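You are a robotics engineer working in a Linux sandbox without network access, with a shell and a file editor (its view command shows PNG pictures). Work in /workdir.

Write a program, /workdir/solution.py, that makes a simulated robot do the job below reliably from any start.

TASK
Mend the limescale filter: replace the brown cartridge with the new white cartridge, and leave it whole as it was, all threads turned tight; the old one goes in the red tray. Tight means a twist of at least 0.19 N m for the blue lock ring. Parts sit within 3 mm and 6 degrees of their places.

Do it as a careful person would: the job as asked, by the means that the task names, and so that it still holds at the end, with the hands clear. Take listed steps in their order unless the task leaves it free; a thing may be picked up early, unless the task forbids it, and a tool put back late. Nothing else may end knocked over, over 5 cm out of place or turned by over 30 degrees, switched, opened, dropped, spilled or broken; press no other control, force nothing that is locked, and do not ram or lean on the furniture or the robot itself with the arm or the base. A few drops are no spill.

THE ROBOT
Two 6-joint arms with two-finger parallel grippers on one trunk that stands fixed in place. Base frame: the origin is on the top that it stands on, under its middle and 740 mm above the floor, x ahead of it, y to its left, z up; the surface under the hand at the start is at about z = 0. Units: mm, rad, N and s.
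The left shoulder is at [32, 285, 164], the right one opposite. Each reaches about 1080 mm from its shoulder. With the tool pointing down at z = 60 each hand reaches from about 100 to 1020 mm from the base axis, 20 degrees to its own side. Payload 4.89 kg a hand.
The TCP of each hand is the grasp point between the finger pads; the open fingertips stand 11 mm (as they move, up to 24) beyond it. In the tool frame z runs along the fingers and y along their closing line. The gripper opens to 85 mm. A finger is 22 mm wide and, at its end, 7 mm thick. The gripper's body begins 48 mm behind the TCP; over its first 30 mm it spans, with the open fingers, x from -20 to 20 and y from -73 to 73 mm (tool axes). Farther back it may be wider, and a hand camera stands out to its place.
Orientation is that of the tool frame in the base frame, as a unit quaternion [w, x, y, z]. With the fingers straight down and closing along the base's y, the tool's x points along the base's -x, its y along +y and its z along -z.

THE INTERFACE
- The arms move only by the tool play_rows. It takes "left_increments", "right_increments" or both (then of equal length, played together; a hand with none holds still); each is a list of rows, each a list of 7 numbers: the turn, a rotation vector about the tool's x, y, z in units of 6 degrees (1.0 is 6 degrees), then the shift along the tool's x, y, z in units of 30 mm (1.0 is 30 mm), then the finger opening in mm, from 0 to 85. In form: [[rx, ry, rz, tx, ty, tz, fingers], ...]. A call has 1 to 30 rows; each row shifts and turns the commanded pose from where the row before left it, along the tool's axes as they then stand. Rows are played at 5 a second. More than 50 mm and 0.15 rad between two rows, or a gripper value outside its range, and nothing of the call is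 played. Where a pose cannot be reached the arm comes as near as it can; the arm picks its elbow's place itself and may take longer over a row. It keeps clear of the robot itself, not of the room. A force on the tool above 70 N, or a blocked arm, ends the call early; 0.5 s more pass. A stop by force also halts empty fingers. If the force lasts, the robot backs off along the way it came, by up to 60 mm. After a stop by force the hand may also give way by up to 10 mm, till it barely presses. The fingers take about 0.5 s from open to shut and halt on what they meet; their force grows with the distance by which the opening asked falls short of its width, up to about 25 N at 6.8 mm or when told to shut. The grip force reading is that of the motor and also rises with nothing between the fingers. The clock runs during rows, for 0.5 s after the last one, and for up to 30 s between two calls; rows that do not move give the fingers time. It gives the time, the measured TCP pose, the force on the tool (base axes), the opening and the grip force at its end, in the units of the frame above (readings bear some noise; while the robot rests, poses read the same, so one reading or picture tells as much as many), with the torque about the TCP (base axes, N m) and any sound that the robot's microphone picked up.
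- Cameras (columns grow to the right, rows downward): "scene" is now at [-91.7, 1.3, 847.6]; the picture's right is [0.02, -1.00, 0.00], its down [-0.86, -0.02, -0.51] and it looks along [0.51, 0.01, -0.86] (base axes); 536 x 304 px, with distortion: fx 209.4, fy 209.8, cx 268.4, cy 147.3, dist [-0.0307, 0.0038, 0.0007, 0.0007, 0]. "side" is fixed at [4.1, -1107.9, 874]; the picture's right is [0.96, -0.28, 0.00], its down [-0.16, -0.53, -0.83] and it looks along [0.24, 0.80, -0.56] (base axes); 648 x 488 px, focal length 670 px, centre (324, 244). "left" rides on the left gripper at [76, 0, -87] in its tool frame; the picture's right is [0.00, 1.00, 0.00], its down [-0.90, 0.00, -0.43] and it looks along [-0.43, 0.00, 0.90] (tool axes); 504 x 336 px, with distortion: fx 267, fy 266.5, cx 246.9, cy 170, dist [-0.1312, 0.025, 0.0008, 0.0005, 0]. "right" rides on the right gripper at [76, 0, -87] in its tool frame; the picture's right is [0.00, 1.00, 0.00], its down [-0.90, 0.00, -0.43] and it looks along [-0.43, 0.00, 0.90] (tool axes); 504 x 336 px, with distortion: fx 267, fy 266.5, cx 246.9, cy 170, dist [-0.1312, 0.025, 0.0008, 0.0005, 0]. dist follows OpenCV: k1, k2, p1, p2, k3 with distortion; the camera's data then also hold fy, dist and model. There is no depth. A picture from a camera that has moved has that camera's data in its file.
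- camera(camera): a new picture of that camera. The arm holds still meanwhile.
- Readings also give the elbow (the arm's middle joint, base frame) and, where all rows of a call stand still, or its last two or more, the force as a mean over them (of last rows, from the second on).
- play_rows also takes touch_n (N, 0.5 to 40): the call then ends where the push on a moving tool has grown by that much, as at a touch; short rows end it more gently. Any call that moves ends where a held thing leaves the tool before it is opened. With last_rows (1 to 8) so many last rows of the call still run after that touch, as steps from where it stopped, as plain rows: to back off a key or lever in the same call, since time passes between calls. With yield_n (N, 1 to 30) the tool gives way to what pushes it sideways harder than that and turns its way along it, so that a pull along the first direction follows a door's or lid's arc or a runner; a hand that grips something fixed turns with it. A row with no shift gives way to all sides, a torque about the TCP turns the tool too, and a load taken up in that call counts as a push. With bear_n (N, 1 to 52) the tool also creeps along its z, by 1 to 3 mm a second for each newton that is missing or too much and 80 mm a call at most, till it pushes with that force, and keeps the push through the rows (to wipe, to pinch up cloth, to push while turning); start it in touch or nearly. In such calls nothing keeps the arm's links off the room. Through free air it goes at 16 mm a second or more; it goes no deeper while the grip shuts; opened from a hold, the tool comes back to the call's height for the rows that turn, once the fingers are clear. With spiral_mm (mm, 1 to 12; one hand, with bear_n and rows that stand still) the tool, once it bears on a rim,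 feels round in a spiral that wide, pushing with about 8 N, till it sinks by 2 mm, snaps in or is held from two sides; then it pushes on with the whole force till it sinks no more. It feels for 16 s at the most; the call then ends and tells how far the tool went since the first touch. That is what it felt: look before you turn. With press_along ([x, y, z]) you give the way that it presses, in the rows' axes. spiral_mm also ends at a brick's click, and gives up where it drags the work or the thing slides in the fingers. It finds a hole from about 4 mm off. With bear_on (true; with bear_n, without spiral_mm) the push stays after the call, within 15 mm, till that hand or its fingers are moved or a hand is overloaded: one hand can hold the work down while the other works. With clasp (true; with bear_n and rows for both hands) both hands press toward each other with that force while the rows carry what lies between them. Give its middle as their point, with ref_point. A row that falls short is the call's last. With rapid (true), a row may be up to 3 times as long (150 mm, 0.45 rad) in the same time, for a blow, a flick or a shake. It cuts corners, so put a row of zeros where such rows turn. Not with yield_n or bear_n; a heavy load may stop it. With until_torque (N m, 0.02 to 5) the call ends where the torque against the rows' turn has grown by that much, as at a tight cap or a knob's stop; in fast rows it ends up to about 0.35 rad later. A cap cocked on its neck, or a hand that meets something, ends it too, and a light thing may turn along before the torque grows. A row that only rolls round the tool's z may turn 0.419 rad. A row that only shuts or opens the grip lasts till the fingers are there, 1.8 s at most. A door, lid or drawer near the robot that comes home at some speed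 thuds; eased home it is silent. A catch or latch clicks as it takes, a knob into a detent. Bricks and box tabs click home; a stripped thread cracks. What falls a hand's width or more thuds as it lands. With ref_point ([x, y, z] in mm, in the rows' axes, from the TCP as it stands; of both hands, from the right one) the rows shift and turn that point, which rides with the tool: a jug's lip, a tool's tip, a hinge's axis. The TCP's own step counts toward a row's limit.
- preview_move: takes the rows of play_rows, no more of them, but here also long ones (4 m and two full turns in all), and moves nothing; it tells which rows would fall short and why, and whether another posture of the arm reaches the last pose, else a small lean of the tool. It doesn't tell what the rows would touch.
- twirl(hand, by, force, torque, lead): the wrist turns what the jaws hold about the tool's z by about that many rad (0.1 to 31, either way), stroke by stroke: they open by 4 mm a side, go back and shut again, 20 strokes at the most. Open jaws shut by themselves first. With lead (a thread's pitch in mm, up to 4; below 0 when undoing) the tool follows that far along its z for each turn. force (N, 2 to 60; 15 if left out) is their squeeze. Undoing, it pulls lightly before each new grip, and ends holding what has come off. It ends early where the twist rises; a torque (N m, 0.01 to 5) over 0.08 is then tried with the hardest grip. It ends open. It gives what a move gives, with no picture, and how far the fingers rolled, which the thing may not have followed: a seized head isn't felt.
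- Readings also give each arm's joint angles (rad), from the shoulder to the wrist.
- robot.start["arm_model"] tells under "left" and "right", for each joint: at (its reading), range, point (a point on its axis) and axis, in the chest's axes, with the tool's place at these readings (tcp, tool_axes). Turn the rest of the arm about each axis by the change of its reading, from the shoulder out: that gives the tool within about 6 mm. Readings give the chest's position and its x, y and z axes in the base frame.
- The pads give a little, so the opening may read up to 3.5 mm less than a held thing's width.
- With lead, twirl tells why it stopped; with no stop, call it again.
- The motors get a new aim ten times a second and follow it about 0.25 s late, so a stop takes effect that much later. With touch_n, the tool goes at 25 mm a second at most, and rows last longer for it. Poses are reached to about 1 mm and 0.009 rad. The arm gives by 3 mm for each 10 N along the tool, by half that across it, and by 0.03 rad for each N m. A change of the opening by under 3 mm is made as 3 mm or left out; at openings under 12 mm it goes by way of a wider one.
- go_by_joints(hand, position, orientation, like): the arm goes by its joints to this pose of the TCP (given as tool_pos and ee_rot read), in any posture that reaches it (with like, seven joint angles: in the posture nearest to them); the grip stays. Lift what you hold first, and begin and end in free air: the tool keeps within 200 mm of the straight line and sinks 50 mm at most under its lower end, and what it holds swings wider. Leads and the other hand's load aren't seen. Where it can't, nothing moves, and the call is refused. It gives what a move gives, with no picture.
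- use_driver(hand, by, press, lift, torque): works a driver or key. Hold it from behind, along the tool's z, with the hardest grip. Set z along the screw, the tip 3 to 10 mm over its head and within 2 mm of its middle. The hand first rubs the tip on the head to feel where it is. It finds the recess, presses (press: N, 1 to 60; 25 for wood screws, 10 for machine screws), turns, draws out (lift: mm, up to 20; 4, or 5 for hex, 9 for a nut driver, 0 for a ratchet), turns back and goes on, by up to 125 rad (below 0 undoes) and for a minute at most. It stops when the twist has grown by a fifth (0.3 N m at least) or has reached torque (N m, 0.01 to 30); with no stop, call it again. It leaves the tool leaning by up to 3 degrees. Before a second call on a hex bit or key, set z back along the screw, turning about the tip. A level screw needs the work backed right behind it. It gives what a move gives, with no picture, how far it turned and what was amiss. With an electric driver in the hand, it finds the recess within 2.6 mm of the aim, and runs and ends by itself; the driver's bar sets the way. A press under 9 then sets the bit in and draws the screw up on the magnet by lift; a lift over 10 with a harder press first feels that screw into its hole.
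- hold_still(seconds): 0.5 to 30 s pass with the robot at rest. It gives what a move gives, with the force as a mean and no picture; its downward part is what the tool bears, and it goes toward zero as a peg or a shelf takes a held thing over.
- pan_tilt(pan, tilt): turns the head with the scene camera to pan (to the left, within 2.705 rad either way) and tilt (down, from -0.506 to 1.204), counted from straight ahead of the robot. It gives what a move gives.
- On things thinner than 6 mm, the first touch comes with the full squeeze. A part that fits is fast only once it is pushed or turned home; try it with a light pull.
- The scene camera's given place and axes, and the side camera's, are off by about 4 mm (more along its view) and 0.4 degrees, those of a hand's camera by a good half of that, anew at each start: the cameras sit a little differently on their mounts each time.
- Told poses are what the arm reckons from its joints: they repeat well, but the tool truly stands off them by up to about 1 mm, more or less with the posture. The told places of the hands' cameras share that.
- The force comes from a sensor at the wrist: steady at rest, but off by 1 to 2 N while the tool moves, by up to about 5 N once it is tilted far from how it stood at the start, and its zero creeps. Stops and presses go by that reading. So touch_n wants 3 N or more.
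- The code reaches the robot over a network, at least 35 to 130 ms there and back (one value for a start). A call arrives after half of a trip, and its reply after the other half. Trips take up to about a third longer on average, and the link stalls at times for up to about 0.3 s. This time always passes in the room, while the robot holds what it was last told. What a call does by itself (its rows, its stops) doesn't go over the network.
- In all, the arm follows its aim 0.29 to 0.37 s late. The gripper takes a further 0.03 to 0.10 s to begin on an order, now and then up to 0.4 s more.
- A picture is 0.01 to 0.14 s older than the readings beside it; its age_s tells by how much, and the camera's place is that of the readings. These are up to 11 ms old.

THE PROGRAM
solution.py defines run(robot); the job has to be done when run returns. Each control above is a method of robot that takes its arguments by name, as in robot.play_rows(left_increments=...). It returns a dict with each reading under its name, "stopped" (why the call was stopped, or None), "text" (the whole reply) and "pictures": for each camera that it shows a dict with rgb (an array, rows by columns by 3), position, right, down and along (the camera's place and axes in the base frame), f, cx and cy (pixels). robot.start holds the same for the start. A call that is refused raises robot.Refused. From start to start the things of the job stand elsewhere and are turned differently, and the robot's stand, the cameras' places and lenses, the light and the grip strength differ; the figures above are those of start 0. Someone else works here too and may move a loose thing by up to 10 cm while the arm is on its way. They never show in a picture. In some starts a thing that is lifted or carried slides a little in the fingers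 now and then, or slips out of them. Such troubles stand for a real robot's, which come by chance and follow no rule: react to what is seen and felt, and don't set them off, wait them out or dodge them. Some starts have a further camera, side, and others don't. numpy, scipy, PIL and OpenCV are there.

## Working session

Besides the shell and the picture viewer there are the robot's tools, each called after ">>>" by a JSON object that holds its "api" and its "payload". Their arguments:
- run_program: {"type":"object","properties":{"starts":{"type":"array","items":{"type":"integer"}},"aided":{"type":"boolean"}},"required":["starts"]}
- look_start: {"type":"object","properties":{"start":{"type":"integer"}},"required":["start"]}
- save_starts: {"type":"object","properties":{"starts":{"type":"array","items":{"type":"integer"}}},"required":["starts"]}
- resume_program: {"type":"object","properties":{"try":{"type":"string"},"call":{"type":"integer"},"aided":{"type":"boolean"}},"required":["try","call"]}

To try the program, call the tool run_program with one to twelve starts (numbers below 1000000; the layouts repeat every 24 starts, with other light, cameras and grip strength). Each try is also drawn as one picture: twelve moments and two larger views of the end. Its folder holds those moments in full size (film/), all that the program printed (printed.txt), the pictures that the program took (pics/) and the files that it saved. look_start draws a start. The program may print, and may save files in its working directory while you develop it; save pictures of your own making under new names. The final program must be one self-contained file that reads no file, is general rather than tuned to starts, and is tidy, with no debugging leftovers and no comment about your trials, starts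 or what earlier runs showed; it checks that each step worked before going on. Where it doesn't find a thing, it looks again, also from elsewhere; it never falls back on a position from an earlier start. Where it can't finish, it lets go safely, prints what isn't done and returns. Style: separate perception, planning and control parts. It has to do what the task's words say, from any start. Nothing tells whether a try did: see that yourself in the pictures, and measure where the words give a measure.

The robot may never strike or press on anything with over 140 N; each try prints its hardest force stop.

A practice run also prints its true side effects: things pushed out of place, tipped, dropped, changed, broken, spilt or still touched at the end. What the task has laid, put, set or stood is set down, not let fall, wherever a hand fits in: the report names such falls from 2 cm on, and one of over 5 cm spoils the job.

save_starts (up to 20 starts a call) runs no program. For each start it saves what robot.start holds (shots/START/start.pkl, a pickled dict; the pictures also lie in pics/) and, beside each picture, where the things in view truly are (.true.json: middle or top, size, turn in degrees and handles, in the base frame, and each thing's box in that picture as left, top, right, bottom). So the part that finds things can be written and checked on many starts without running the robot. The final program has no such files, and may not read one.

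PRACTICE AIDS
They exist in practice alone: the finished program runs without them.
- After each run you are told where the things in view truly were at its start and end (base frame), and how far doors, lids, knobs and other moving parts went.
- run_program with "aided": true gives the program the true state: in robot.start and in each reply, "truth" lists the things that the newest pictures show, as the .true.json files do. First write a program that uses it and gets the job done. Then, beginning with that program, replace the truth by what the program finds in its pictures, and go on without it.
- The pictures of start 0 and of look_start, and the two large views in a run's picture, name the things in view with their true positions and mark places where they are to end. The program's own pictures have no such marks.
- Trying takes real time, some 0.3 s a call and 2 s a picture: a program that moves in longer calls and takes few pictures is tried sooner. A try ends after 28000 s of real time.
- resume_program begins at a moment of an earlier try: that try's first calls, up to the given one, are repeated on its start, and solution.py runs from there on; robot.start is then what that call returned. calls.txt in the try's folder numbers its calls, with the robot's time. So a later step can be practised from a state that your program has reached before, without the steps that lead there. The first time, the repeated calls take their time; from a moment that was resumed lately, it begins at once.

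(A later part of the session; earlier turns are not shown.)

View /workdir/runs/017_start0/film.png

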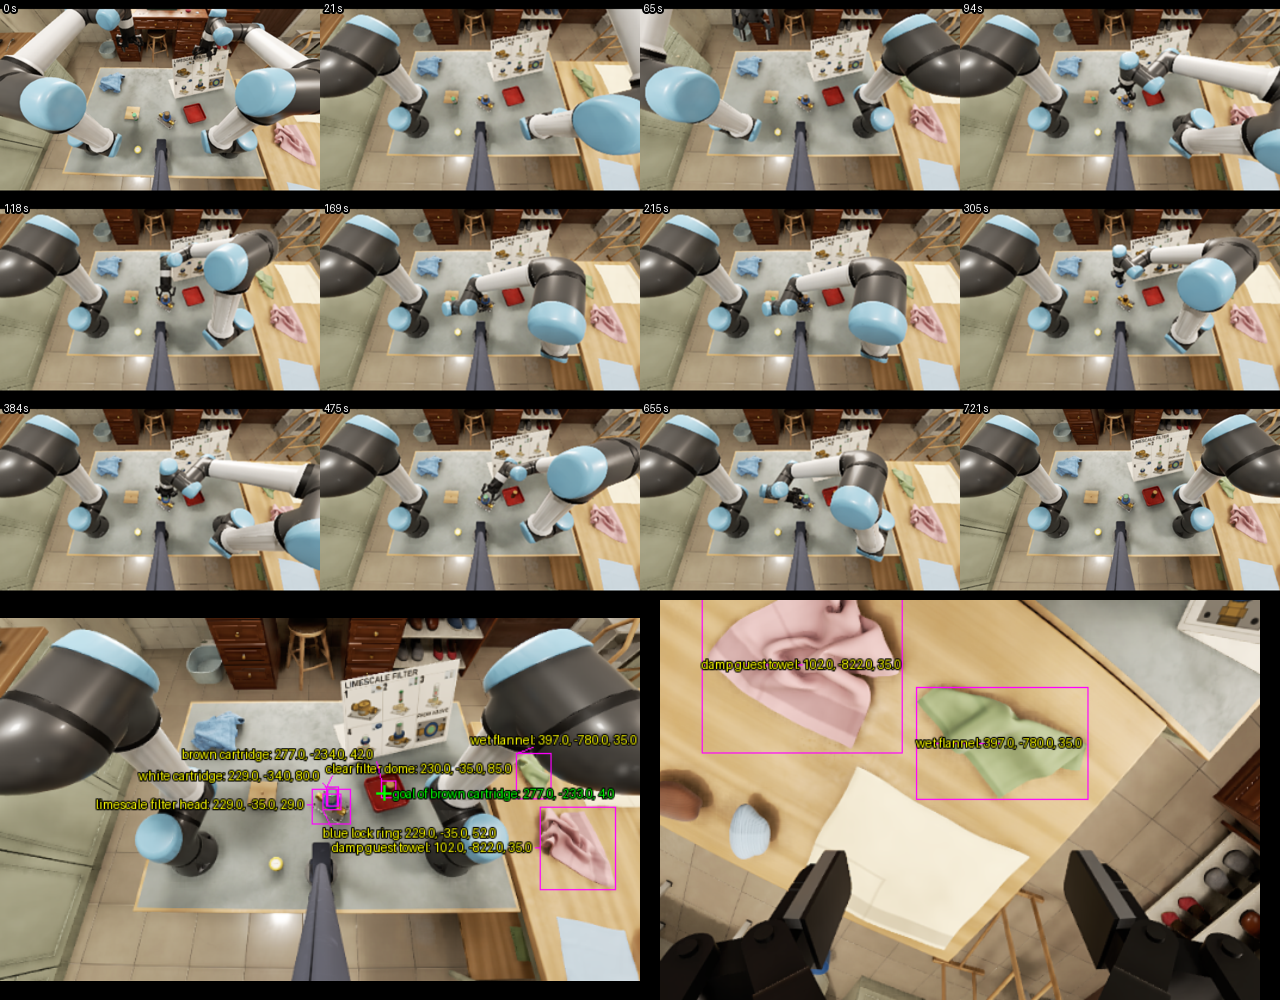

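```bash
cd /workdir; wc -l dev/*.py; cat dev/build.sh
```

```text
    46 dev/c1.py
    42 dev/col.py
    15 dev/data.py
    24 dev/dbg.py
    22 dev/e1.py
    10 dev/e10.py
    44 dev/e2.py
    31 dev/e3.py
    26 dev/e4.py
    23 dev/e5.py
    25 dev/e6.py
    22 dev/e7.py
    21 dev/e8.py
    29 dev/e9.py
    21 dev/grid.py
    81 dev/lib0.py
    12 dev/mont.py
   105 dev/p0_base.py
   139 dev/p1a_cam.py
   118 dev/p1b_fit.py
    78 dev/p1c_plate.py
    99 dev/p1d_find.py
   284 dev/p2_plan.py
   121 dev/p3_ctrl.py
   201 dev/p4_cell.py
   403 dev/p5_job.py
    14 dev/see.py
    20 dev/t_c.py
    30 dev/t_cal.py
    24 dev/t_d.py
     8 dev/t_e.py
    11 dev/t_h.py
    18 dev/t_p.py
    14 dev/t_r.py
    20 dev/t_st.py
  2201 total
#!/bin/bash
# build.sh [final | extra files...]
cd /workdir/dev
P="p0_base.py p1a_cam.py p1b_fit.py p1c_plate.py p1d_find.py p2_plan.py p3_ctrl.py p4_cell.py p5_job.py"
if [ "$1" = final ]; then cat $P | grep -v '#D$' > ../solution.py
else cat $P dbg.py "$@" > ../solution.py; fi
python3 -m py_compile ../solution.py && wc -l ../solution.py
```

```bash
cd /workdir; cat dev/p0_base.py dev/p4_cell.py
```

```text
"""Replace the cartridge of a limescale filter with a two-armed robot.

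The lock ring sits too far down the dome for a grip from above, so it is turned by a slanted hand
that circles the filter's axis while pressing the loose head onto the table. Dome and ring are then
set aside together, the cartridges are swapped, and the filter is closed and tightened again.

Parts: shared geometry, perception, planning, control, and the job. Units: mm, degrees, N, N m.
"""
import itertools
import math
from collections import namedtuple
from functools import cached_property

import cv2
import numpy as np
from scipy import ndimage
from scipy.optimize import least_squares
from scipy.sparse.csgraph import connected_components
from scipy.spatial import cKDTree
from scipy.spatial.transform import Rotation

# ======================================================================================
# Shared geometry
# ======================================================================================

UP = np.array([0.0, 0.0, 1.0])
SIDES = ("right", "left")

# A pose of the tool whose closing line is level. At tilt 0 the fingers point down; a positive tilt
# leans the wrist toward the bearing `yaw`, with the hand camera on the upper side.
Pose = namedtuple("Pose", "p yaw tilt")

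# How a round part sits in the fingers: the tool's tilt that stands it upright, and then the TCP's
# height over its foot and the distance of its axis ahead of the TCP, toward the camera's side.
Hold = namedtuple("Hold", "ahead grip tilt")


class Trouble(Exception):
    """A step could not be done."""


class Slipped(Trouble):
    """A held part has left the fingers."""


def unit(v):
    return v / np.linalg.norm(v, axis=-1, keepdims=True)


def wrap(angle):
    return (angle + 180.0) % 360.0 - 180.0


def bearing(v):
    return math.degrees(math.atan2(v[1], v[0]))


def toward(angle):
    return np.array([math.cos(math.radians(angle)), math.sin(math.radians(angle)), 0.0])


def at(xy, z):
    return np.array([xy[0], xy[1], z], float)


def apart(a, b):
    """Level distance between two places."""
    return math.hypot(a[0] - b[0], a[1] - b[1])


def tool_axes(yaw, tilt):
    """Rotation matrix whose columns are the tool's x, y and z in the base frame."""
    out, c, s = toward(yaw), math.cos(math.radians(tilt)), math.sin(math.radians(tilt))
    return np.column_stack([s * UP - c * out, toward(yaw + 90.0), -c * UP - s * out])


def shifted(pose, by):
    return pose._replace(p=pose.p + by)


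def raised(pose, z):
    return pose._replace(p=at(pose.p, z))


def held_at(hold):
    """A held part's foot and axis in the tool frame."""
    axes = tool_axes(0.0, hold.tilt)
    return axes.T @ (-hold.ahead, 0.0, -hold.grip), axes.T @ UP


def holding_pose(hold, foot, yaw):
    """The tool's pose that stands a held part upright on this place."""
    return Pose(foot + hold.ahead * toward(yaw) + hold.grip * UP, yaw, hold.tilt)


def hold_of(pose, foot, axis):
    """The hold that fingers shut at this pose have on a part."""
    axes = tool_axes(pose.yaw, pose.tilt)
    tilt = math.degrees(math.atan2(axes[:, 0] @ axis, -axes[:, 2] @ axis))
    ahead, _, grip = tool_axes(0.0, tilt) @ axes.T @ (pose.p - foot)
    return Hold(ahead, grip, tilt)


def drawn_back(pose, by):
    return shifted(pose, -by * tool_axes(pose.yaw, pose.tilt)[:, 2])


class Cell:
    """Both arms with what is known of the table: moves clear of things, and looks for them."""

    def __init__(self, robot):
        self.robot = robot
        self.arms = {side: Arm(robot, side) for side in SIDES}
        self.planner = Planner(robot.start)
        self.arm = None                 # the arm at work; the other one rests
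        self.mounts = {}
        self.overview = []
        self.plate = None
        self.head_top = SEAT_Z + DOME.length

    # ---- moving ----

    def go(self, pose, then=()):
        """Takes the working arm to the pose if it can also go on through the further ones."""
        arm = self.arm
        path, room = self.planner.route(arm.side, arm.pose, pose, arm.load())
        if room <= 0 or not arm.can_follow(path + list(then)):
            log('   no way', arm.side, pose, 'room %.0f' % room)  #D
            return False
        return arm.follow(path)

    def reach(self, options, skip=()):
        """Goes to the first pose of the best of these pose lists, and returns that list."""
        arm = self.arm
        for _, poses in self.planner.rank(arm.side, options, arm.load(), skip, arm.pose.yaw)[:10]:
            if self.go(poses[0], poses[1:]):
                return poses
        raise Trouble(f"the {arm.side} hand finds no way to {options[0][-1].p.round()}")

    def rest(self):
        """Sends the working arm up and out to its side."""
        arm = self.arm
        if arm is not None:
            arm.set_fingers(OPEN)
            if not self.go(self.planner.links[arm.side].rest_pose()):
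                arm.move(raised(arm.pose, max(arm.pose.p[2], SAFE_Z)))
                if not self.go(self.planner.links[arm.side].rest_pose()):
                    raise Trouble(f"the {arm.side} arm cannot get out of the way")
            self.arm = None

    def use(self, side):
        if self.arm is not self.arms[side]:
            self.rest()
            self.arm = self.arms[side]

    def choose_arm(self, *errands):
        """Puts to work the arm that best reaches all errands: (options, load, skip). False if none does."""
        def merit(side):
            ranks = [self.planner.rank(side, *errand) for errand in errands]
            return min(rank[0][0] if rank else -math.inf for rank in ranks) + 6.0 * (self.arm is self.arms[side])

        merits = {side: merit(side) for side in SIDES}
        best = max(merits, key=merits.get)
        if merits[best] > -math.inf:
            self.use(best)
        return merits[best] > -math.inf

    # ---- looking ----

    def look(self):
        arm = self.arm
        return View(arm.picture(), self.mounts.get(arm.side), arm.part is None and arm.opening == OPEN)

    def wake(self):
        """Lifts both hands above everything and parks them."""
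        for arm in self.arms.values():
            arm.move(raised(arm.pose, max(arm.pose.p[2], SAFE_Z)))
        for side in sorted(SIDES, key=lambda side: -abs(self.arms[side].pose.p[1])):
            self.arm = self.arms[side]
            self.rest()

    def survey(self, shift=(0.0, 0.0, 0.0)):
        """Pictures the whole table from high up, and maps what stands on it."""
        self.rest()
        self.robot.pan_tilt(pan=0.0, tilt=1.15)
        self.overview = [View(self.robot.camera(camera="scene")["pictures"]["scene"], open_fingers=False)]
        points = [np.zeros((0, 3))]
        for side, sense in zip(SIDES, (-1, 1)):
            self.use(side)
            for x, yaw, tilt in ((480, 180.0, 25.0), (400, 0.0, 12.0), (300, 0.0, 38.0)):
                views = []
                for step in ((0, 0, 0), (0, 70 * sense, 0), (-70, 0, 0)):
                    if self.go(self.planner.links[side].unwound(Pose(np.add((x, 170 * sense, 500), step) + shift, yaw, tilt))):
                        views.append(self.look())
                if len(views) == 3:
                    points.append(stereo_points(views[0], views[1:]))
                self.overview += views[:2]
        points = np.vstack(points)
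        self.planner.set_tops(height_map(points[~self.planner.own_body(points)]))
        save('survey', (self.overview, points, self.planner.tops))  #D

    def lookouts(self, place, z):
        """Poses at this height from which the hand camera sees the place, past a part that it holds."""
        arm = self.arm
        past = 0.0 if arm is None or arm.part is None else 45.0
        return [[Pose(at(place, z) + past * toward(yaw), yaw, 0.0)] for yaw in YAWS]

    def watch(self, finder, near, z):
        """Looks for a thing around a place, from this height and then from higher up and other sides.

        `finder(view, near)` gives the thing and its place, or None.
        """
        for rise, turn in ((0, 0), (110, 0), (110, 110), (200, -110)):
            if self.arm is None or self.arm.part is None:
                if not self.choose_arm((self.lookouts(near, z + rise), load_spheres(OPEN))):
                    continue
                if self.arm.opening != OPEN:
                    self.arm.set_fingers(OPEN)
            options = self.lookouts(near, z + rise)
            if turn:
                options = [o for o in options if abs(wrap(o[0].yaw - self.arm.pose.yaw)) > 60]
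            try:
                self.reach(options)
            except Slipped:
                raise
            except Trouble:
                continue
            found = finder(self.look(), near)
            if found is not None:
                return found
        return None

    def search(self, name, finder, hint, z, *patch):
        """Finds a thing: at the hint, else wherever the overview, old or new, shows such a patch of colour."""
        found = None if hint is None else self.watch(finder, hint, z)
        for shift in (None, (0, 0, 0), (40, 40, -40)):
            if found is None and shift is not None and (self.arm is None or self.arm.part is None):
                self.survey(shift)
            for place in [] if found is not None else likely_places(self.overview, self.planner.tops, *patch)[:3]:
                log('   candidate', name, place)  #D
                found = self.watch(finder, place, z)
                if found is not None:
                    break
        if found is None:
            raise Trouble(f"the {name} was not found")
        return found

    def note_part(self, part, sighting):
        """Enters a part among the obstacles, or takes it out."""
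        points = None
        if sighting is not None:
            foot, axis = sighting.foot, sighting.axis
            points = np.vstack([tube_points(foot, axis, part.length, part.width / 2),
                                tube_points(foot, axis, part.bands[0].end, part.bands[0].radius)])
            self.planner.forget_clutter(foot + axis * part.length / 2, 55.0, 130.0)
        self.planner.set_obstacle(part.name, points)

    def note_head(self, plate=None, top=None):
        if plate is not None:
            if self.plate is not None:
                plate = plate._replace(yaw=self.plate.yaw + wrap(2 * (plate.yaw - self.plate.yaw)) / 2)
            self.plate = plate
            self.planner.forget_clutter(plate.xy, 85.0, 160.0)
        self.head_top = top or self.head_top
        self.planner.set_obstacle("head", head_points(self.plate, self.head_top))

    def find_head(self):
        hint = None if self.plate is None else self.plate.xy
        self.note_head(self.search("filter head", find_plate, hint, 200.0, "brass", 25.0, 15.0, 140.0))

    def calibrate(self):
        """Finds how the working hand's camera sits, from views of the plate from several sides."""
        arm = self.arm
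        for _ in range(3):
            if arm.side in self.mounts:
                return
            options = self.planner.rank(arm.side, self.lookouts(self.plate.xy, 170.0), arm.load())
            poses = sorted((poses[0] for _, poses in options), key=lambda pose: pose.yaw)
            poses = [pose for pose in poses if abs(pose.yaw - poses[len(poses) // 2].yaw) <= 105]
            poses = [poses[i] for i in np.linspace(0, len(poses) - 1, 4).round().astype(int)] if poses else []
            poses += [Pose(at(self.plate.xy, 290.0) + 45 * toward(pose.yaw), pose.yaw, 0.0) for pose in poses[-2:-1]]
            views = [self.look() for pose in poses if self.go(pose)]
            pairs = [(view, plate) for view in views for plate in [find_plate(view, self.plate.xy)] if plate]
            if len(pairs) >= 3:
                plate, mount, worst = fit_plate(*zip(*pairs), with_mount=True)
                log('calibrated', arm.side, len(pairs), mount.round(2).tolist(), 'worst %.2f' % worst, 'err', plate.xy - tr('head')[:2])  #D
                if worst < 1.5:
                    self.mounts[arm.side] = mount
                    return self.note_head(plate)
            self.find_head()
            self.use(arm.side)
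        raise Trouble(f"the {arm.side} camera could not be checked against the head's plate")

    def free_spot(self, near, errand):
        """A bare place on the table, as close to this one as gives the working hand room."""
        sights = []
        spots = [at(near, 0) + r * toward(a) for r in (0, 50, 100, 130, 160, 200, 250) for a in range(0, 360, 15 if r else 360)]
        for spot, gap in zip(spots, self.planner.floor_gaps(spots)):
            if gap > 45:
                shares = [share for view in self.overview[1:] for share in [bare_share(view, spot, 45)] if share is not None]
                if shares:
                    sights.append((min(gap, 85) - 0.1 * apart(spot, near) + 300 * min(np.median(shares), 0.97), spot))
        for _, spot in sorted(sights, key=lambda sight: -sight[0])[:40]:
            ranks = self.planner.rank(self.arm.side, *errand(spot))
            if len(ranks) >= 4 and ranks[3][0] > GOOD_ROOM:
                yield spot
```

```bash
cd /workdir; cat dev/p5_job.py dev/p3_ctrl.py dev/dbg.py
```

```text
# ======================================================================================
# The job
# ======================================================================================

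TIGHT = 0.40            # twist that the ring is brought to
RING_WIDTH = 58.0
SEARCH_PATTERN = [(0.0, 0.0)] + [(r * math.cos(a), r * math.sin(a)) for r, count in ((1.6, 6), (3.2, 10))
                                 for a in np.arange(count) * 2 * np.pi / count]


class RingHand:
    """A slanted hand at the lock ring. It turns the ring by circling the filter's axis."""

    def __init__(self, cell, ring_z, undoing):
        self.cell, self.z = cell, ring_z
        self.sense = 1.0 if undoing else -1.0
        for _ in range(4):
            cell.find_head()
            windows = {side: cell.planner.ring_window(side, cell.plate.xy, ring_z) for side in SIDES}
            spans = {side: w[1] - w[0] + 10 * (cell.arm is cell.arms[side]) for side, w in windows.items() if w}
            if not spans:
                break
            cell.use(max(spans, key=spans.get))
            cell.calibrate()
            self.arm, self.xy = cell.arm, cell.plate.xy
            if self._come_near(*windows[self.arm.side]):
                return
        raise Trouble("no hand gets at the lock ring")

    def _come_near(self, low, high):
        self.arm.set_fingers(72.0)
        while high - low >= 30.0:
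            self.first, self.last = (low, high) if self.sense > 0 else (high, low)
            if self.cell.go(self._pose(self.first, back=55.0), [self._pose(self.first)] + self._arc(self.first, self.last, 0.0)):
                log('ring window', self.arm.side, low, high)  #D
                if self.arm.feel(self._pose(self.first), 4.0):
                    return True
                self.leave()
                return False
            low, high = low + 10.0, high - 10.0
        return False

    def _pose(self, yaw, rise=0.0, back=0.0):
        return drawn_back(ring_pose(self.xy, self.z + 3.0 + rise, yaw), back)

    def _arc(self, start, end, rise, lead=0.0, step=7.5):
        yaws = np.linspace(start, end, max(1, math.ceil(abs(end - start) / step)) + 1)[1:]
        return [self._pose(yaw, rise + lead * (yaw - start) / 360.0) for yaw in yaws]

    def take(self, press):
        """Opens, goes round to the start of a stroke, grips the ring and presses down by that many mm."""
        arm = self.arm
        self.let_go()
        if abs(arm.pose.yaw - self.first) > 0.1 and not arm.follow(self._arc(arm.pose.yaw, self.first, 0.0)):
            raise Trouble("the hand could not go round the lock ring")
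        arm.wait()
        self.idle = arm.twist(self.xy), arm.force[2]
        if not arm.grip(RING_WIDTH):
            raise Trouble("the fingers did not close on the lock ring")
        self.press = press
        arm.move(self._pose(arm.pose.yaw, -press))

    def turn(self, angle=360.0, step=7.5, **options):
        """Turns the held ring on, to the stroke's end at most. Gives the angle, and False if stopped."""
        start = self.arm.pose.yaw
        end = start + self.sense * min(angle, abs(self.last - start))
        went_on = self.arm.follow(self._arc(start, end, -self.press, PITCH, step), **options)
        turned = self.arm.pose.yaw - start
        self.z = float(np.clip(self.z + PITCH * turned / 360.0, RING_Z, RING_Z + PITCH * TURNS))
        return abs(turned), went_on

    def twist(self):
        """The twist with which the ring now resists."""
        self.arm.wait()
        return -self.sense * (self.arm.twist(self.xy) - self.idle[0])

    def lifts_freely(self):
        arm = self.arm
        arm.move(self._pose(arm.pose.yaw, 2.5))
        arm.wait()
        pulling = arm.force[2]
        self.let_go()
        arm.wait()
        log('   pull %.1f' % (arm.force[2] - pulling))  #D
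        return arm.force[2] - pulling < 3.5

    def let_go(self):
        if self.arm.opening < RING_WIDTH:
            self.arm.move(self._pose(self.arm.pose.yaw))
            self.arm.set_fingers(72.0)

    def leave(self):
        self.let_go()
        self.arm.move(self._pose(self.arm.pose.yaw, back=55.0), shift=20.0)


class Job:
    """The steps of the repair. Each checks its result and tries again where it can."""

    def __init__(self, robot):
        self.cell = Cell(robot)
        self.places = {}                # last known foot of each part that is off the head
        self.tray = None

    def steps(self):
        return [("find the parts", self.take_stock),
                ("undo the lock ring", self.undo_ring),
                ("set the dome aside", self.set_dome_aside),
                ("put the brown cartridge in the red tray", self.discard_old),
                ("fit the white cartridge", lambda: self.fit(NEW, SPIGOT_Z)),
                ("put the dome back", lambda: self.fit(DOME, SEAT_Z + NEW.length)),
                ("tighten the lock ring", self.tighten_ring)]

    # ---- finding ----

    def find_tray(self):
        self.tray = at(self.cell.search("red tray", find_tray, self.tray, 210.0, "red", TRAY_RIM, 90.0, 190.0), TRAY_FLOOR)
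        self.cell.planner.forget_clutter(self.tray, 100.0, 70.0)
        self.cell.planner.set_obstacle("tray", [at(self.tray, TRAY_RIM) + r * toward(a) for r in (65, 85) for a in range(0, 360, 10)])

    def finder(self, part):
        return find_dome if part is DOME else lambda view, near: find_cartridge(view, part, near)

    def note(self, part, sighting):
        self.places[part.name] = sighting
        self.cell.note_part(part, sighting)

    def find_part(self, part):
        hint = self.places.get(part.name)
        patch = ("blue", 12.0, 40.0, 90.0) if part is DOME else (part.bands[0].colour, 45.0, 12.0, 50.0)
        self.note(part, self.cell.search(part.name, self.finder(part), hint and hint.foot, 200.0, *patch))

    def take_stock(self):
        cell = self.cell
        cell.wake()
        cell.survey()
        cell.find_head()
        self.head_yaw = cell.plate.yaw
        self.find_part(NEW)
        self.find_tray()

    # ---- picking up ----

    def grip(self, part, pose, sighting):
        """From the approach pose, goes in and shuts the fingers. Backs out if they do not get the part."""
        arm = self.cell.arm
        start = arm.pose
        arm.set_fingers(part.width + 26.0)
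        arm.move(drawn_back(pose, 45.0))
        went_in = arm.feel(pose, 4.0, 3.5)
        if not went_in and np.linalg.norm(arm.place - pose.p) < 9.0:
            went_in = arm.move(drawn_back(arm.pose, 2.0))
        if went_in and arm.grip(part.width):
            arm.part, arm.hold = part, hold_of(arm.measured(), sighting.foot, sighting.axis)
            log('gripped', part.name, arm.side, 'w %.1f' % arm.width, 'yaw %.0f' % pose.yaw, np.array(arm.hold), 'F', arm.force, 'off', arm.place - pose.p)  #D
            self.cell.note_part(part, None)
            return True
        log('missed', part.name, went_in, arm.width, arm.place, pose.p)  #D
        arm.set_fingers(part.width + 26.0)
        arm.move(start, shift=20.0)
        return False

    def draw_out(self, part, lift, errand):
        """Lifts the dome or the cartridge off the head. False if it does not come."""
        cell = self.cell
        for _ in range(5):
            foot = at(cell.plate.xy, SEAT_Z)
            options = upright_grips(part, foot, lift)
            if not cell.choose_arm((options, load_spheres(OPEN), ("head",)), errand):
                raise Trouble(f"no hand gets at the {part.name}")
            cell.calibrate()
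            arm = cell.arm
            arm.set_fingers(OPEN)
            _, pose, _ = cell.reach(options, ("head",))
            plate = find_plate(cell.look(), foot)
            if plate is None or apart(plate.xy, foot) > 8.0:
                cell.find_head()
                continue
            cell.note_head(plate)
            log('head err', plate.xy - tr('head')[:2], 'yaw %.1f' % plate.yaw, len(plate.holes))  #D
            foot = at(plate.xy, SEAT_Z)
            pose = pose._replace(p=foot + part.grip * UP)
            if self.grip(part, pose, Sighting(foot, UP, 1.0)):
                if not arm.feel(shifted(pose, 20.0 * UP), 1.5, 6.0):
                    log('stuck', arm.force, arm.place)  #D
                    arm.move(pose)
                    arm.release()
                    arm.move(shifted(pose, 60.0 * UP))
                    return False
                self.places[part.name] = Sighting(foot, UP, 0.0)
                arm.move(shifted(pose, lift * UP), shift=15.0)
                return True
        raise Trouble(f"the fingers did not get the {part.name}")

    def sight_closely(self, part, known):
        """Looks again from the approach pose. Gives the part if it still is about as known, else finds it anew."""
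        seen = self.finder(part)(self.cell.look(), known.foot)
        if seen is None:
            self.find_part(part)
            return None
        self.note(part, seen)
        log('saw', part.name, 'err', seen.foot + seen.axis * (43 if part is DOME else 38) - tr(part.name if part is not DOME else 'dome'), 'support %.2f' % seen.support)  #D
        return seen if np.linalg.norm(seen.foot - known.foot) < 14.0 and seen.axis @ known.axis > 0.97 else None

    def pick_up(self, part, errand):
        """Takes a loose part from above; a lying one is stood up first."""
        cell = self.cell
        for _ in range(8):
            known = self.places[part.name]
            if known.axis[2] < 0.9:
                self.stand_up(part, known)
                continue
            options, skip = upright_grips(part, known.foot, 50.0), (part.name, "tray")
            if not cell.choose_arm((options, load_spheres(part.width + 26.0), skip), errand):
                raise Trouble(f"no hand gets at the {part.name}")
            cell.calibrate()
            cell.arm.set_fingers(OPEN)
            _, pose, _ = cell.reach(options, skip)
            seen = self.sight_closely(part, known)
            if seen and self.grip(part, pose._replace(p=seen.foot + part.grip * UP), seen):
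                cell.arm.move(shifted(cell.arm.pose, 50.0 * UP), shift=15.0)
                return
        raise Trouble(f"the {part.name} could not be picked up")

    def stand_up(self, part, known):
        cell = self.cell
        options, skip = lying_grips(part, known.foot, known.axis), (part.name, "tray", "clutter")
        if not cell.choose_arm((options, load_spheres(part.width + 26.0), skip)):
            raise Trouble(f"no hand gets at the lying {part.name}")
        cell.calibrate()
        arm = cell.arm
        arm.set_fingers(OPEN)
        _, planned, _ = cell.reach(options, skip)
        seen = self.sight_closely(part, known)
        if seen is None:
            return
        pose = next(way[1] for way in lying_grips(part, seen.foot, unit(seen.axis * (1, 1, 0))) if way[1].tilt == planned.tilt)
        pose = pose._replace(yaw=planned.yaw + wrap(pose.yaw - planned.yaw))
        if self.grip(part, pose, seen):
            arm.move(shifted(pose, 75.0 * UP), shift=15.0)
            self.put_on_table(seen.foot)

    # ---- putting down ----

    def check_hold(self, view=None):
        """Measures where the held part now sits in the fingers."""
        arm = self.cell.arm
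        hold = find_in_hand(view or self.cell.look(), arm.part, arm.place, arm.axes, arm.hold)
        log('in hand', arm.part.name, np.array(arm.hold), '->', None if hold is None else np.array(hold), 'true centre', arm.axes.T @ (tr(arm.part.name if arm.part is not DOME else 'dome') - arm.place))  #D
        arm.hold = hold or arm.hold

    def set_down(self, foot, lift, skip=()):
        """Stands the held part on this place and lets go. False if it does not come to rest there."""
        cell, arm = self.cell, self.cell.arm
        part = arm.part
        above, _, _ = cell.reach(set_downs(arm.hold, foot, lift), skip)
        self.places[part.name] = Sighting(foot, UP, 0.0)
        self.check_hold()
        down = holding_pose(arm.hold, foot, above.yaw)
        arm.move(shifted(down, 22.0 * UP), shift=15.0)
        touched = not arm.feel(shifted(down, -10.0 * UP), 2.0, 3.0)
        log('set down', part.name, touched, 'dz %.1f' % (arm.place[2] - down.p[2]), arm.force)  #D
        if not touched or arm.place[2] > down.p[2] + 12.0:
            arm.move(above, shift=15.0)
            return False
        arm.release()
        arm.move(drawn_back(arm.pose, 60.0), shift=15.0)
        self.note(part, Sighting(foot, UP, 0.0))
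        return True

    def put_on_table(self, near):
        cell, arm = self.cell, self.cell.arm

        def errand(spot):
            return set_downs(arm.hold, spot, 40.0), arm.load()

        for spot in itertools.islice(cell.free_spot(near, errand), 6):
            log('spot', spot)  #D
            if self.set_down(spot, 40.0):
                return
        raise Trouble(f"there is no free place for the {arm.part.name}")

    def head_errand(self, part):
        hold = Hold(0.0, part.grip, 0.0)
        return set_downs(hold, at(self.cell.plate.xy, SEAT_Z), 90.0), load_spheres(part.width, part, hold), ("head",)

    def lower_onto_head(self, entry):
        """Feels the held part over what stands on the head, from that height down to the seat."""
        cell, arm = self.cell, self.cell.arm
        for _ in range(4):
            seat = at(cell.plate.xy, SEAT_Z)
            options = [[Pose(at(seat, entry + arm.hold.grip + 40.0) + 45.0 * toward(way[0].yaw), way[0].yaw, arm.hold.tilt), *way]
                       for way in set_downs(arm.hold, seat, entry + 12.0 - SEAT_Z)]
            yaw = cell.reach(options, ("head",))[0].yaw
            view = cell.look()
            plate = find_plate(view, seat)
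            self.check_hold(view)
            if plate is None or apart(plate.xy, seat) > 8.0:
                cell.find_head()
                continue
            cell.note_head(plate)
            log('head err', plate.xy - tr('head')[:2], 'yaw %.1f' % plate.yaw, len(plate.holes))  #D
            seated = holding_pose(arm.hold, at(plate.xy, SEAT_Z), yaw)
            for offset in SEARCH_PATTERN:
                aim = shifted(seated, at(offset, 0))
                arm.move(shifted(aim, (entry + 6.0 - SEAT_Z) * UP), shift=15.0)
                arm.feel(shifted(aim, -6.0 * UP), 1.8, 3.5)
                short = arm.place[2] - seated.p[2]
                log('lower', arm.part.name, np.array(offset), 'short %.1f' % short, 'F', arm.force, 'off', (arm.place - aim.p)[:2])  #D
                if short < 3.0:
                    return True
                arm.move(raised(arm.pose, seated.p[2] + entry + 6.0 - SEAT_Z), shift=10.0)
        return False

    # ---- the steps ----

    def undo_ring(self):
        hand = RingHand(self.cell, RING_Z, undoing=True)
        hand.take(press=5.0)
        log('F', hand.arm.force, 'w', hand.arm.width, 'tw %.2f' % hand.twist())  #D
        for _ in range(6): hand.turn(4.0); log('   tw %.2f' % hand.twist(), hand.arm.force)  #D
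        turned = 24.0 + hand.turn()[0]
        log('   tw %.2f' % hand.twist(), hand.arm.force)  #D
        while turned < (TURNS + 0.1) * 360 or not hand.lifts_freely():
            if turned > 2 * TURNS * 360:
                raise Trouble("the lock ring does not come off")
            hand.take(press=3.0)
            turned += hand.turn()[0]
            log('   turned %.0f tw %.2f' % (turned, hand.twist()), hand.arm.force)  #D
        hand.leave()

    def set_dome_aside(self):
        cell = self.cell
        if not self.draw_out(DOME, 95.0, self.head_errand(DOME)):
            raise Trouble("the dome does not come off")
        cell.note_head(top=SEAT_Z + OLD.length)
        self.put_on_table(cell.plate.xy)

    def discard_old(self):
        cell = self.cell
        hold = Hold(0.0, OLD.grip, 0.0)
        if not self.draw_out(OLD, 40.0, (set_downs(hold, self.tray, 50.0), load_spheres(OLD.width, OLD, hold), ("tray",))):
            raise Trouble("the brown cartridge does not come out")
        cell.note_head(top=SPIGOT_Z)
        self.find_tray()
        if not self.set_down(self.tray, 50.0, ("tray",)):
            raise Trouble("the brown cartridge does not stand in the tray")

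    def fit(self, part, entry):
        cell = self.cell
        self.pick_up(part, self.head_errand(part))
        if not self.lower_onto_head(entry):
            raise Trouble(f"the {part.name} does not go onto the head")
        arm = cell.arm
        arm.release()
        arm.move(shifted(arm.pose, 70.0 * UP), shift=15.0)
        cell.note_head(top=SEAT_Z + part.length)
        arm.set_fingers(OPEN)
        view = cell.look()
        plate = find_plate(view, cell.plate.xy)
        log('after fit', part.name, plate and foot_height(view, part, plate.xy, SEAT_Z + 5 * (part is DOME)))  #D

    def tighten_ring(self):
        hand = RingHand(self.cell, RING_Z + PITCH * TURNS, undoing=False)
        turned, twist = 0.0, 0.0
        while twist < 0.75 * TIGHT:
            if turned > 2 * TURNS * 360:
                raise Trouble("the lock ring does not take")
            hand.take(press=3.0)
            angle, went_on = hand.turn(step=5.0, until_torque=0.15)
            turned += angle
            log('   turned %.0f tw %.2f' % (turned, hand.twist()), hand.arm.force, went_on)  #D
            if not went_on:
                hand.take(press=5.0)
                for _ in range(12):
                    turned += hand.turn(1.5)[0]
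                    twist = hand.twist()
                    log('   tw %.2f' % twist, hand.arm.force)  #D
                    if twist >= TIGHT:
                        break
        hand.leave()
        self.cell.find_head()
        view = self.cell.look()
        log('end', foot_height(view, DOME, self.cell.plate.xy, SEAT_Z), foot_height(view, NEW, self.cell.plate.xy, SEAT_Z), 'head turned %.1f' % (self.cell.plate.yaw - self.head_yaw))  #D


def run(robot):
    robot = Spy(robot)  #D
    job = Job(robot)
    steps = job.steps()
    for index, (name, step) in enumerate(steps):
        try:
            log('==', name)  #D
            step()
        except Trouble as trouble:
            print(f"Stopped: {trouble}. Not done: {', '.join(name for name, _ in steps[index:])}.")
            log('TROUBLE', trouble)  #D
            job.cell.look()  #D
            return
    job.cell.rest()
    print("Done.")


# ======================================================================================
# Control
# ======================================================================================

class Arm:
    """One arm and its gripper. Rows are relative, so the commanded pose is tracked here."""

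    def __init__(self, robot, side):
        self.robot, self.side = robot, side
        self.pose = Pose(np.zeros(3), 0.0, 0.0)
        self.opening = OPEN
        self.part = self.hold = None
        self._read(robot.start)
        self.adopt_reading()

    def _read(self, reply):
        prefix = self.side + "_"
        w, x, y, z = reply[prefix + "ee_rot"]
        self.reply = reply
        self.place = np.array(reply[prefix + "tool_pos"], float)
        self.axes = Rotation.from_quat([x, y, z, w]).as_matrix()
        self.force = np.array(reply.get(prefix + "mean force", reply[prefix + "force"]), float)
        self.torque = np.array(reply[prefix + "wrist_torque"], float)
        self.width = reply[prefix + "opening"]

    def measured(self):
        yaw = self.pose.yaw + wrap(bearing(self.axes[:, 1]) - 90.0 - self.pose.yaw)
        return Pose(self.place, yaw, math.degrees(math.atan2(self.axes[2, 0], -self.axes[2, 2])))

    def adopt_reading(self):
        """Takes the measured pose as the commanded one."""
        self.pose = self.measured()
        self._aim = (self.place, self.axes)

    def _rows(self, poses):
        """Rows for these poses, rounded as the robot rounds them, and the aim after each."""
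        (place, axes), rows, aims = self._aim, [], []
        for pose in poses:
            turn = Rotation.from_matrix(axes.T @ tool_axes(pose.yaw, pose.tilt)).as_rotvec().round(4)
            shift = (axes.T @ (pose.p - place)).round(1)
            rows.append([float(v) for v in (*np.degrees(turn) / 6.0, *shift / 30.0, self.opening)])
            place, axes = place + axes @ shift, axes @ Rotation.from_rotvec(turn).as_matrix()
            aims.append((place, axes))
        return rows, aims

    def _stop_on(self, path):
        """After an early end, the command lies on the path where the tool got to."""
        here = self.measured()
        fine = [q for a, b in zip(path, path[1:]) for q in [a] + between(a, b, 0.2, 0.2)]
        misses = [np.linalg.norm(q.p - here.p) + 2 * math.hypot(q.yaw - here.yaw, q.tilt - here.tilt) for q in fine]
        if min(misses) > 8.0:
            self.adopt_reading()
        else:
            self.pose = fine[int(np.argmin(misses))]
            self._aim = (self.pose.p, tool_axes(self.pose.yaw, self.pose.tilt))

    def follow(self, poses, **options):
        """Plays the poses, one row each. False if a call ended early."""
        for first in range(0, len(poses), 30):
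            stretch = poses[first:first + 30]
            rows, aims = self._rows(stretch)
            self._read(self.robot.play_rows(**{self.side + "_increments": rows}, **options))
            ended_early = self.reply["stopped"] or "out of reach" in self.reply["text"]
            if ended_early:
                self._stop_on([self.pose] + stretch)
                log('   stop', self.side, self.reply["stopped"] or [l for l in self.reply["text"].split('\n') if 'reach' in l], self.place, self.force) if not options or 'left the' in str(self.reply["stopped"]) else None  #D
            else:
                self.pose, self._aim = stretch[-1], aims[-1]
            self._check_hold()
            if ended_early:
                return False
        return True

    def _check_hold(self):
        if self.part is not None and self.width < self.part.width - 5.0:
            name, self.part = self.part.name, None
            raise Slipped(f"the {name} slipped out of the fingers")

    def can_follow(self, poses):
        """Asks the robot, without moving, whether the arm gets through these poses."""
        keep = np.unique(np.linspace(0, len(poses) - 1, min(30, len(poses))).round().astype(int))
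        rows, _ = self._rows([poses[i] for i in keep])
        try:
            return "fall short" not in self.robot.preview_move(**{self.side + "_increments": rows})["text"]
        except self.robot.Refused:
            return True

    def move(self, pose, shift=ROW_SHIFT, turn=ROW_TURN, **options):
        return self.follow(between(self.pose, pose, shift, turn), **options)

    def set_fingers(self, opening):
        self.opening = float(opening)
        self.follow([self.pose])

    def grip(self, width):
        """Shuts the fingers; True if they meet something of this width."""
        self.set_fingers(width - 9.0)
        return abs(self.width - width + 1.0) < 3.5

    def release(self):
        width, self.part = self.part.width, None
        self.set_fingers(width + 22.0)

    def load(self):
        return load_spheres(self.opening, self.part, self.hold)

    def feel(self, pose, step, force=4.0):
        """Goes to the pose in short rows; False if a touch stopped it on the way."""
        return self.move(pose, shift=step, turn=2.0, touch_n=force)

    def twist(self, xy):
        """The torque on the tool about the upright axis through this place."""
        return self.torque[2] + np.cross(self.place - at(xy, 0), self.force)[2] / 1000.0

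    def wait(self, seconds=0.5):
        self._read(self.robot.hold_still(seconds=seconds))

    def picture(self):
        return self.robot.camera(camera=self.side)["pictures"][self.side]

import pickle, time
np.set_printoptions(precision=1, suppress=True, linewidth=200)
TRUTH = {}; CLOCK = [0, 0.0]; LOG = open('log.txt', 'w')
NAMES = dict(head='limescale filter head', new='white cartridge', old='brown cartridge', dome='clear filter dome', ring='blue lock ring', tray='red tray', stand='cartridge stand')
def log(*a): print('%3d %4.0f' % tuple(CLOCK), *a, file=LOG, flush=True)
def save(name, x): pickle.dump(name == 'survey' and x[1:] or x, open(name + '.pkl', 'wb'))
def note_truth(r):
    for t in r.get('truth', []) or []:
        old = TRUTH.get(t['name']); TRUTH[t['name']] = t
        if old and 'centre' in t and (np.abs(np.subtract(old['centre'], t['centre'])).max() > 1.5 or abs(old.get('tilt', 0) - t.get('tilt', 0)) > 1.5):
            log('      truth', t['name'], t['centre'], 'yaw', t['yaw'], 'tilt', t.get('tilt'))
def tr(k):
    t = TRUTH.get(NAMES.get(k, k)); return np.array(t['centre'], float) if t else np.full(3, np.nan)
class Spy:
    def __init__(self, robot):
        self._r = robot; self.start = robot.start; self.Refused = robot.Refused; note_truth(robot.start)
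    def __getattr__(self, name):
        def call(**k):
            r = getattr(self._r, name)(**k); CLOCK[0] += 1; CLOCK[1] = r.get('time', CLOCK[1]); note_truth(r)
            for l in r.get('text', '').split('\n'):
                if any(w in l.lower() for w in ('sound', 'heard', 'thud', 'click', 'crack')): log('      text', l)
            return r
        return call
```

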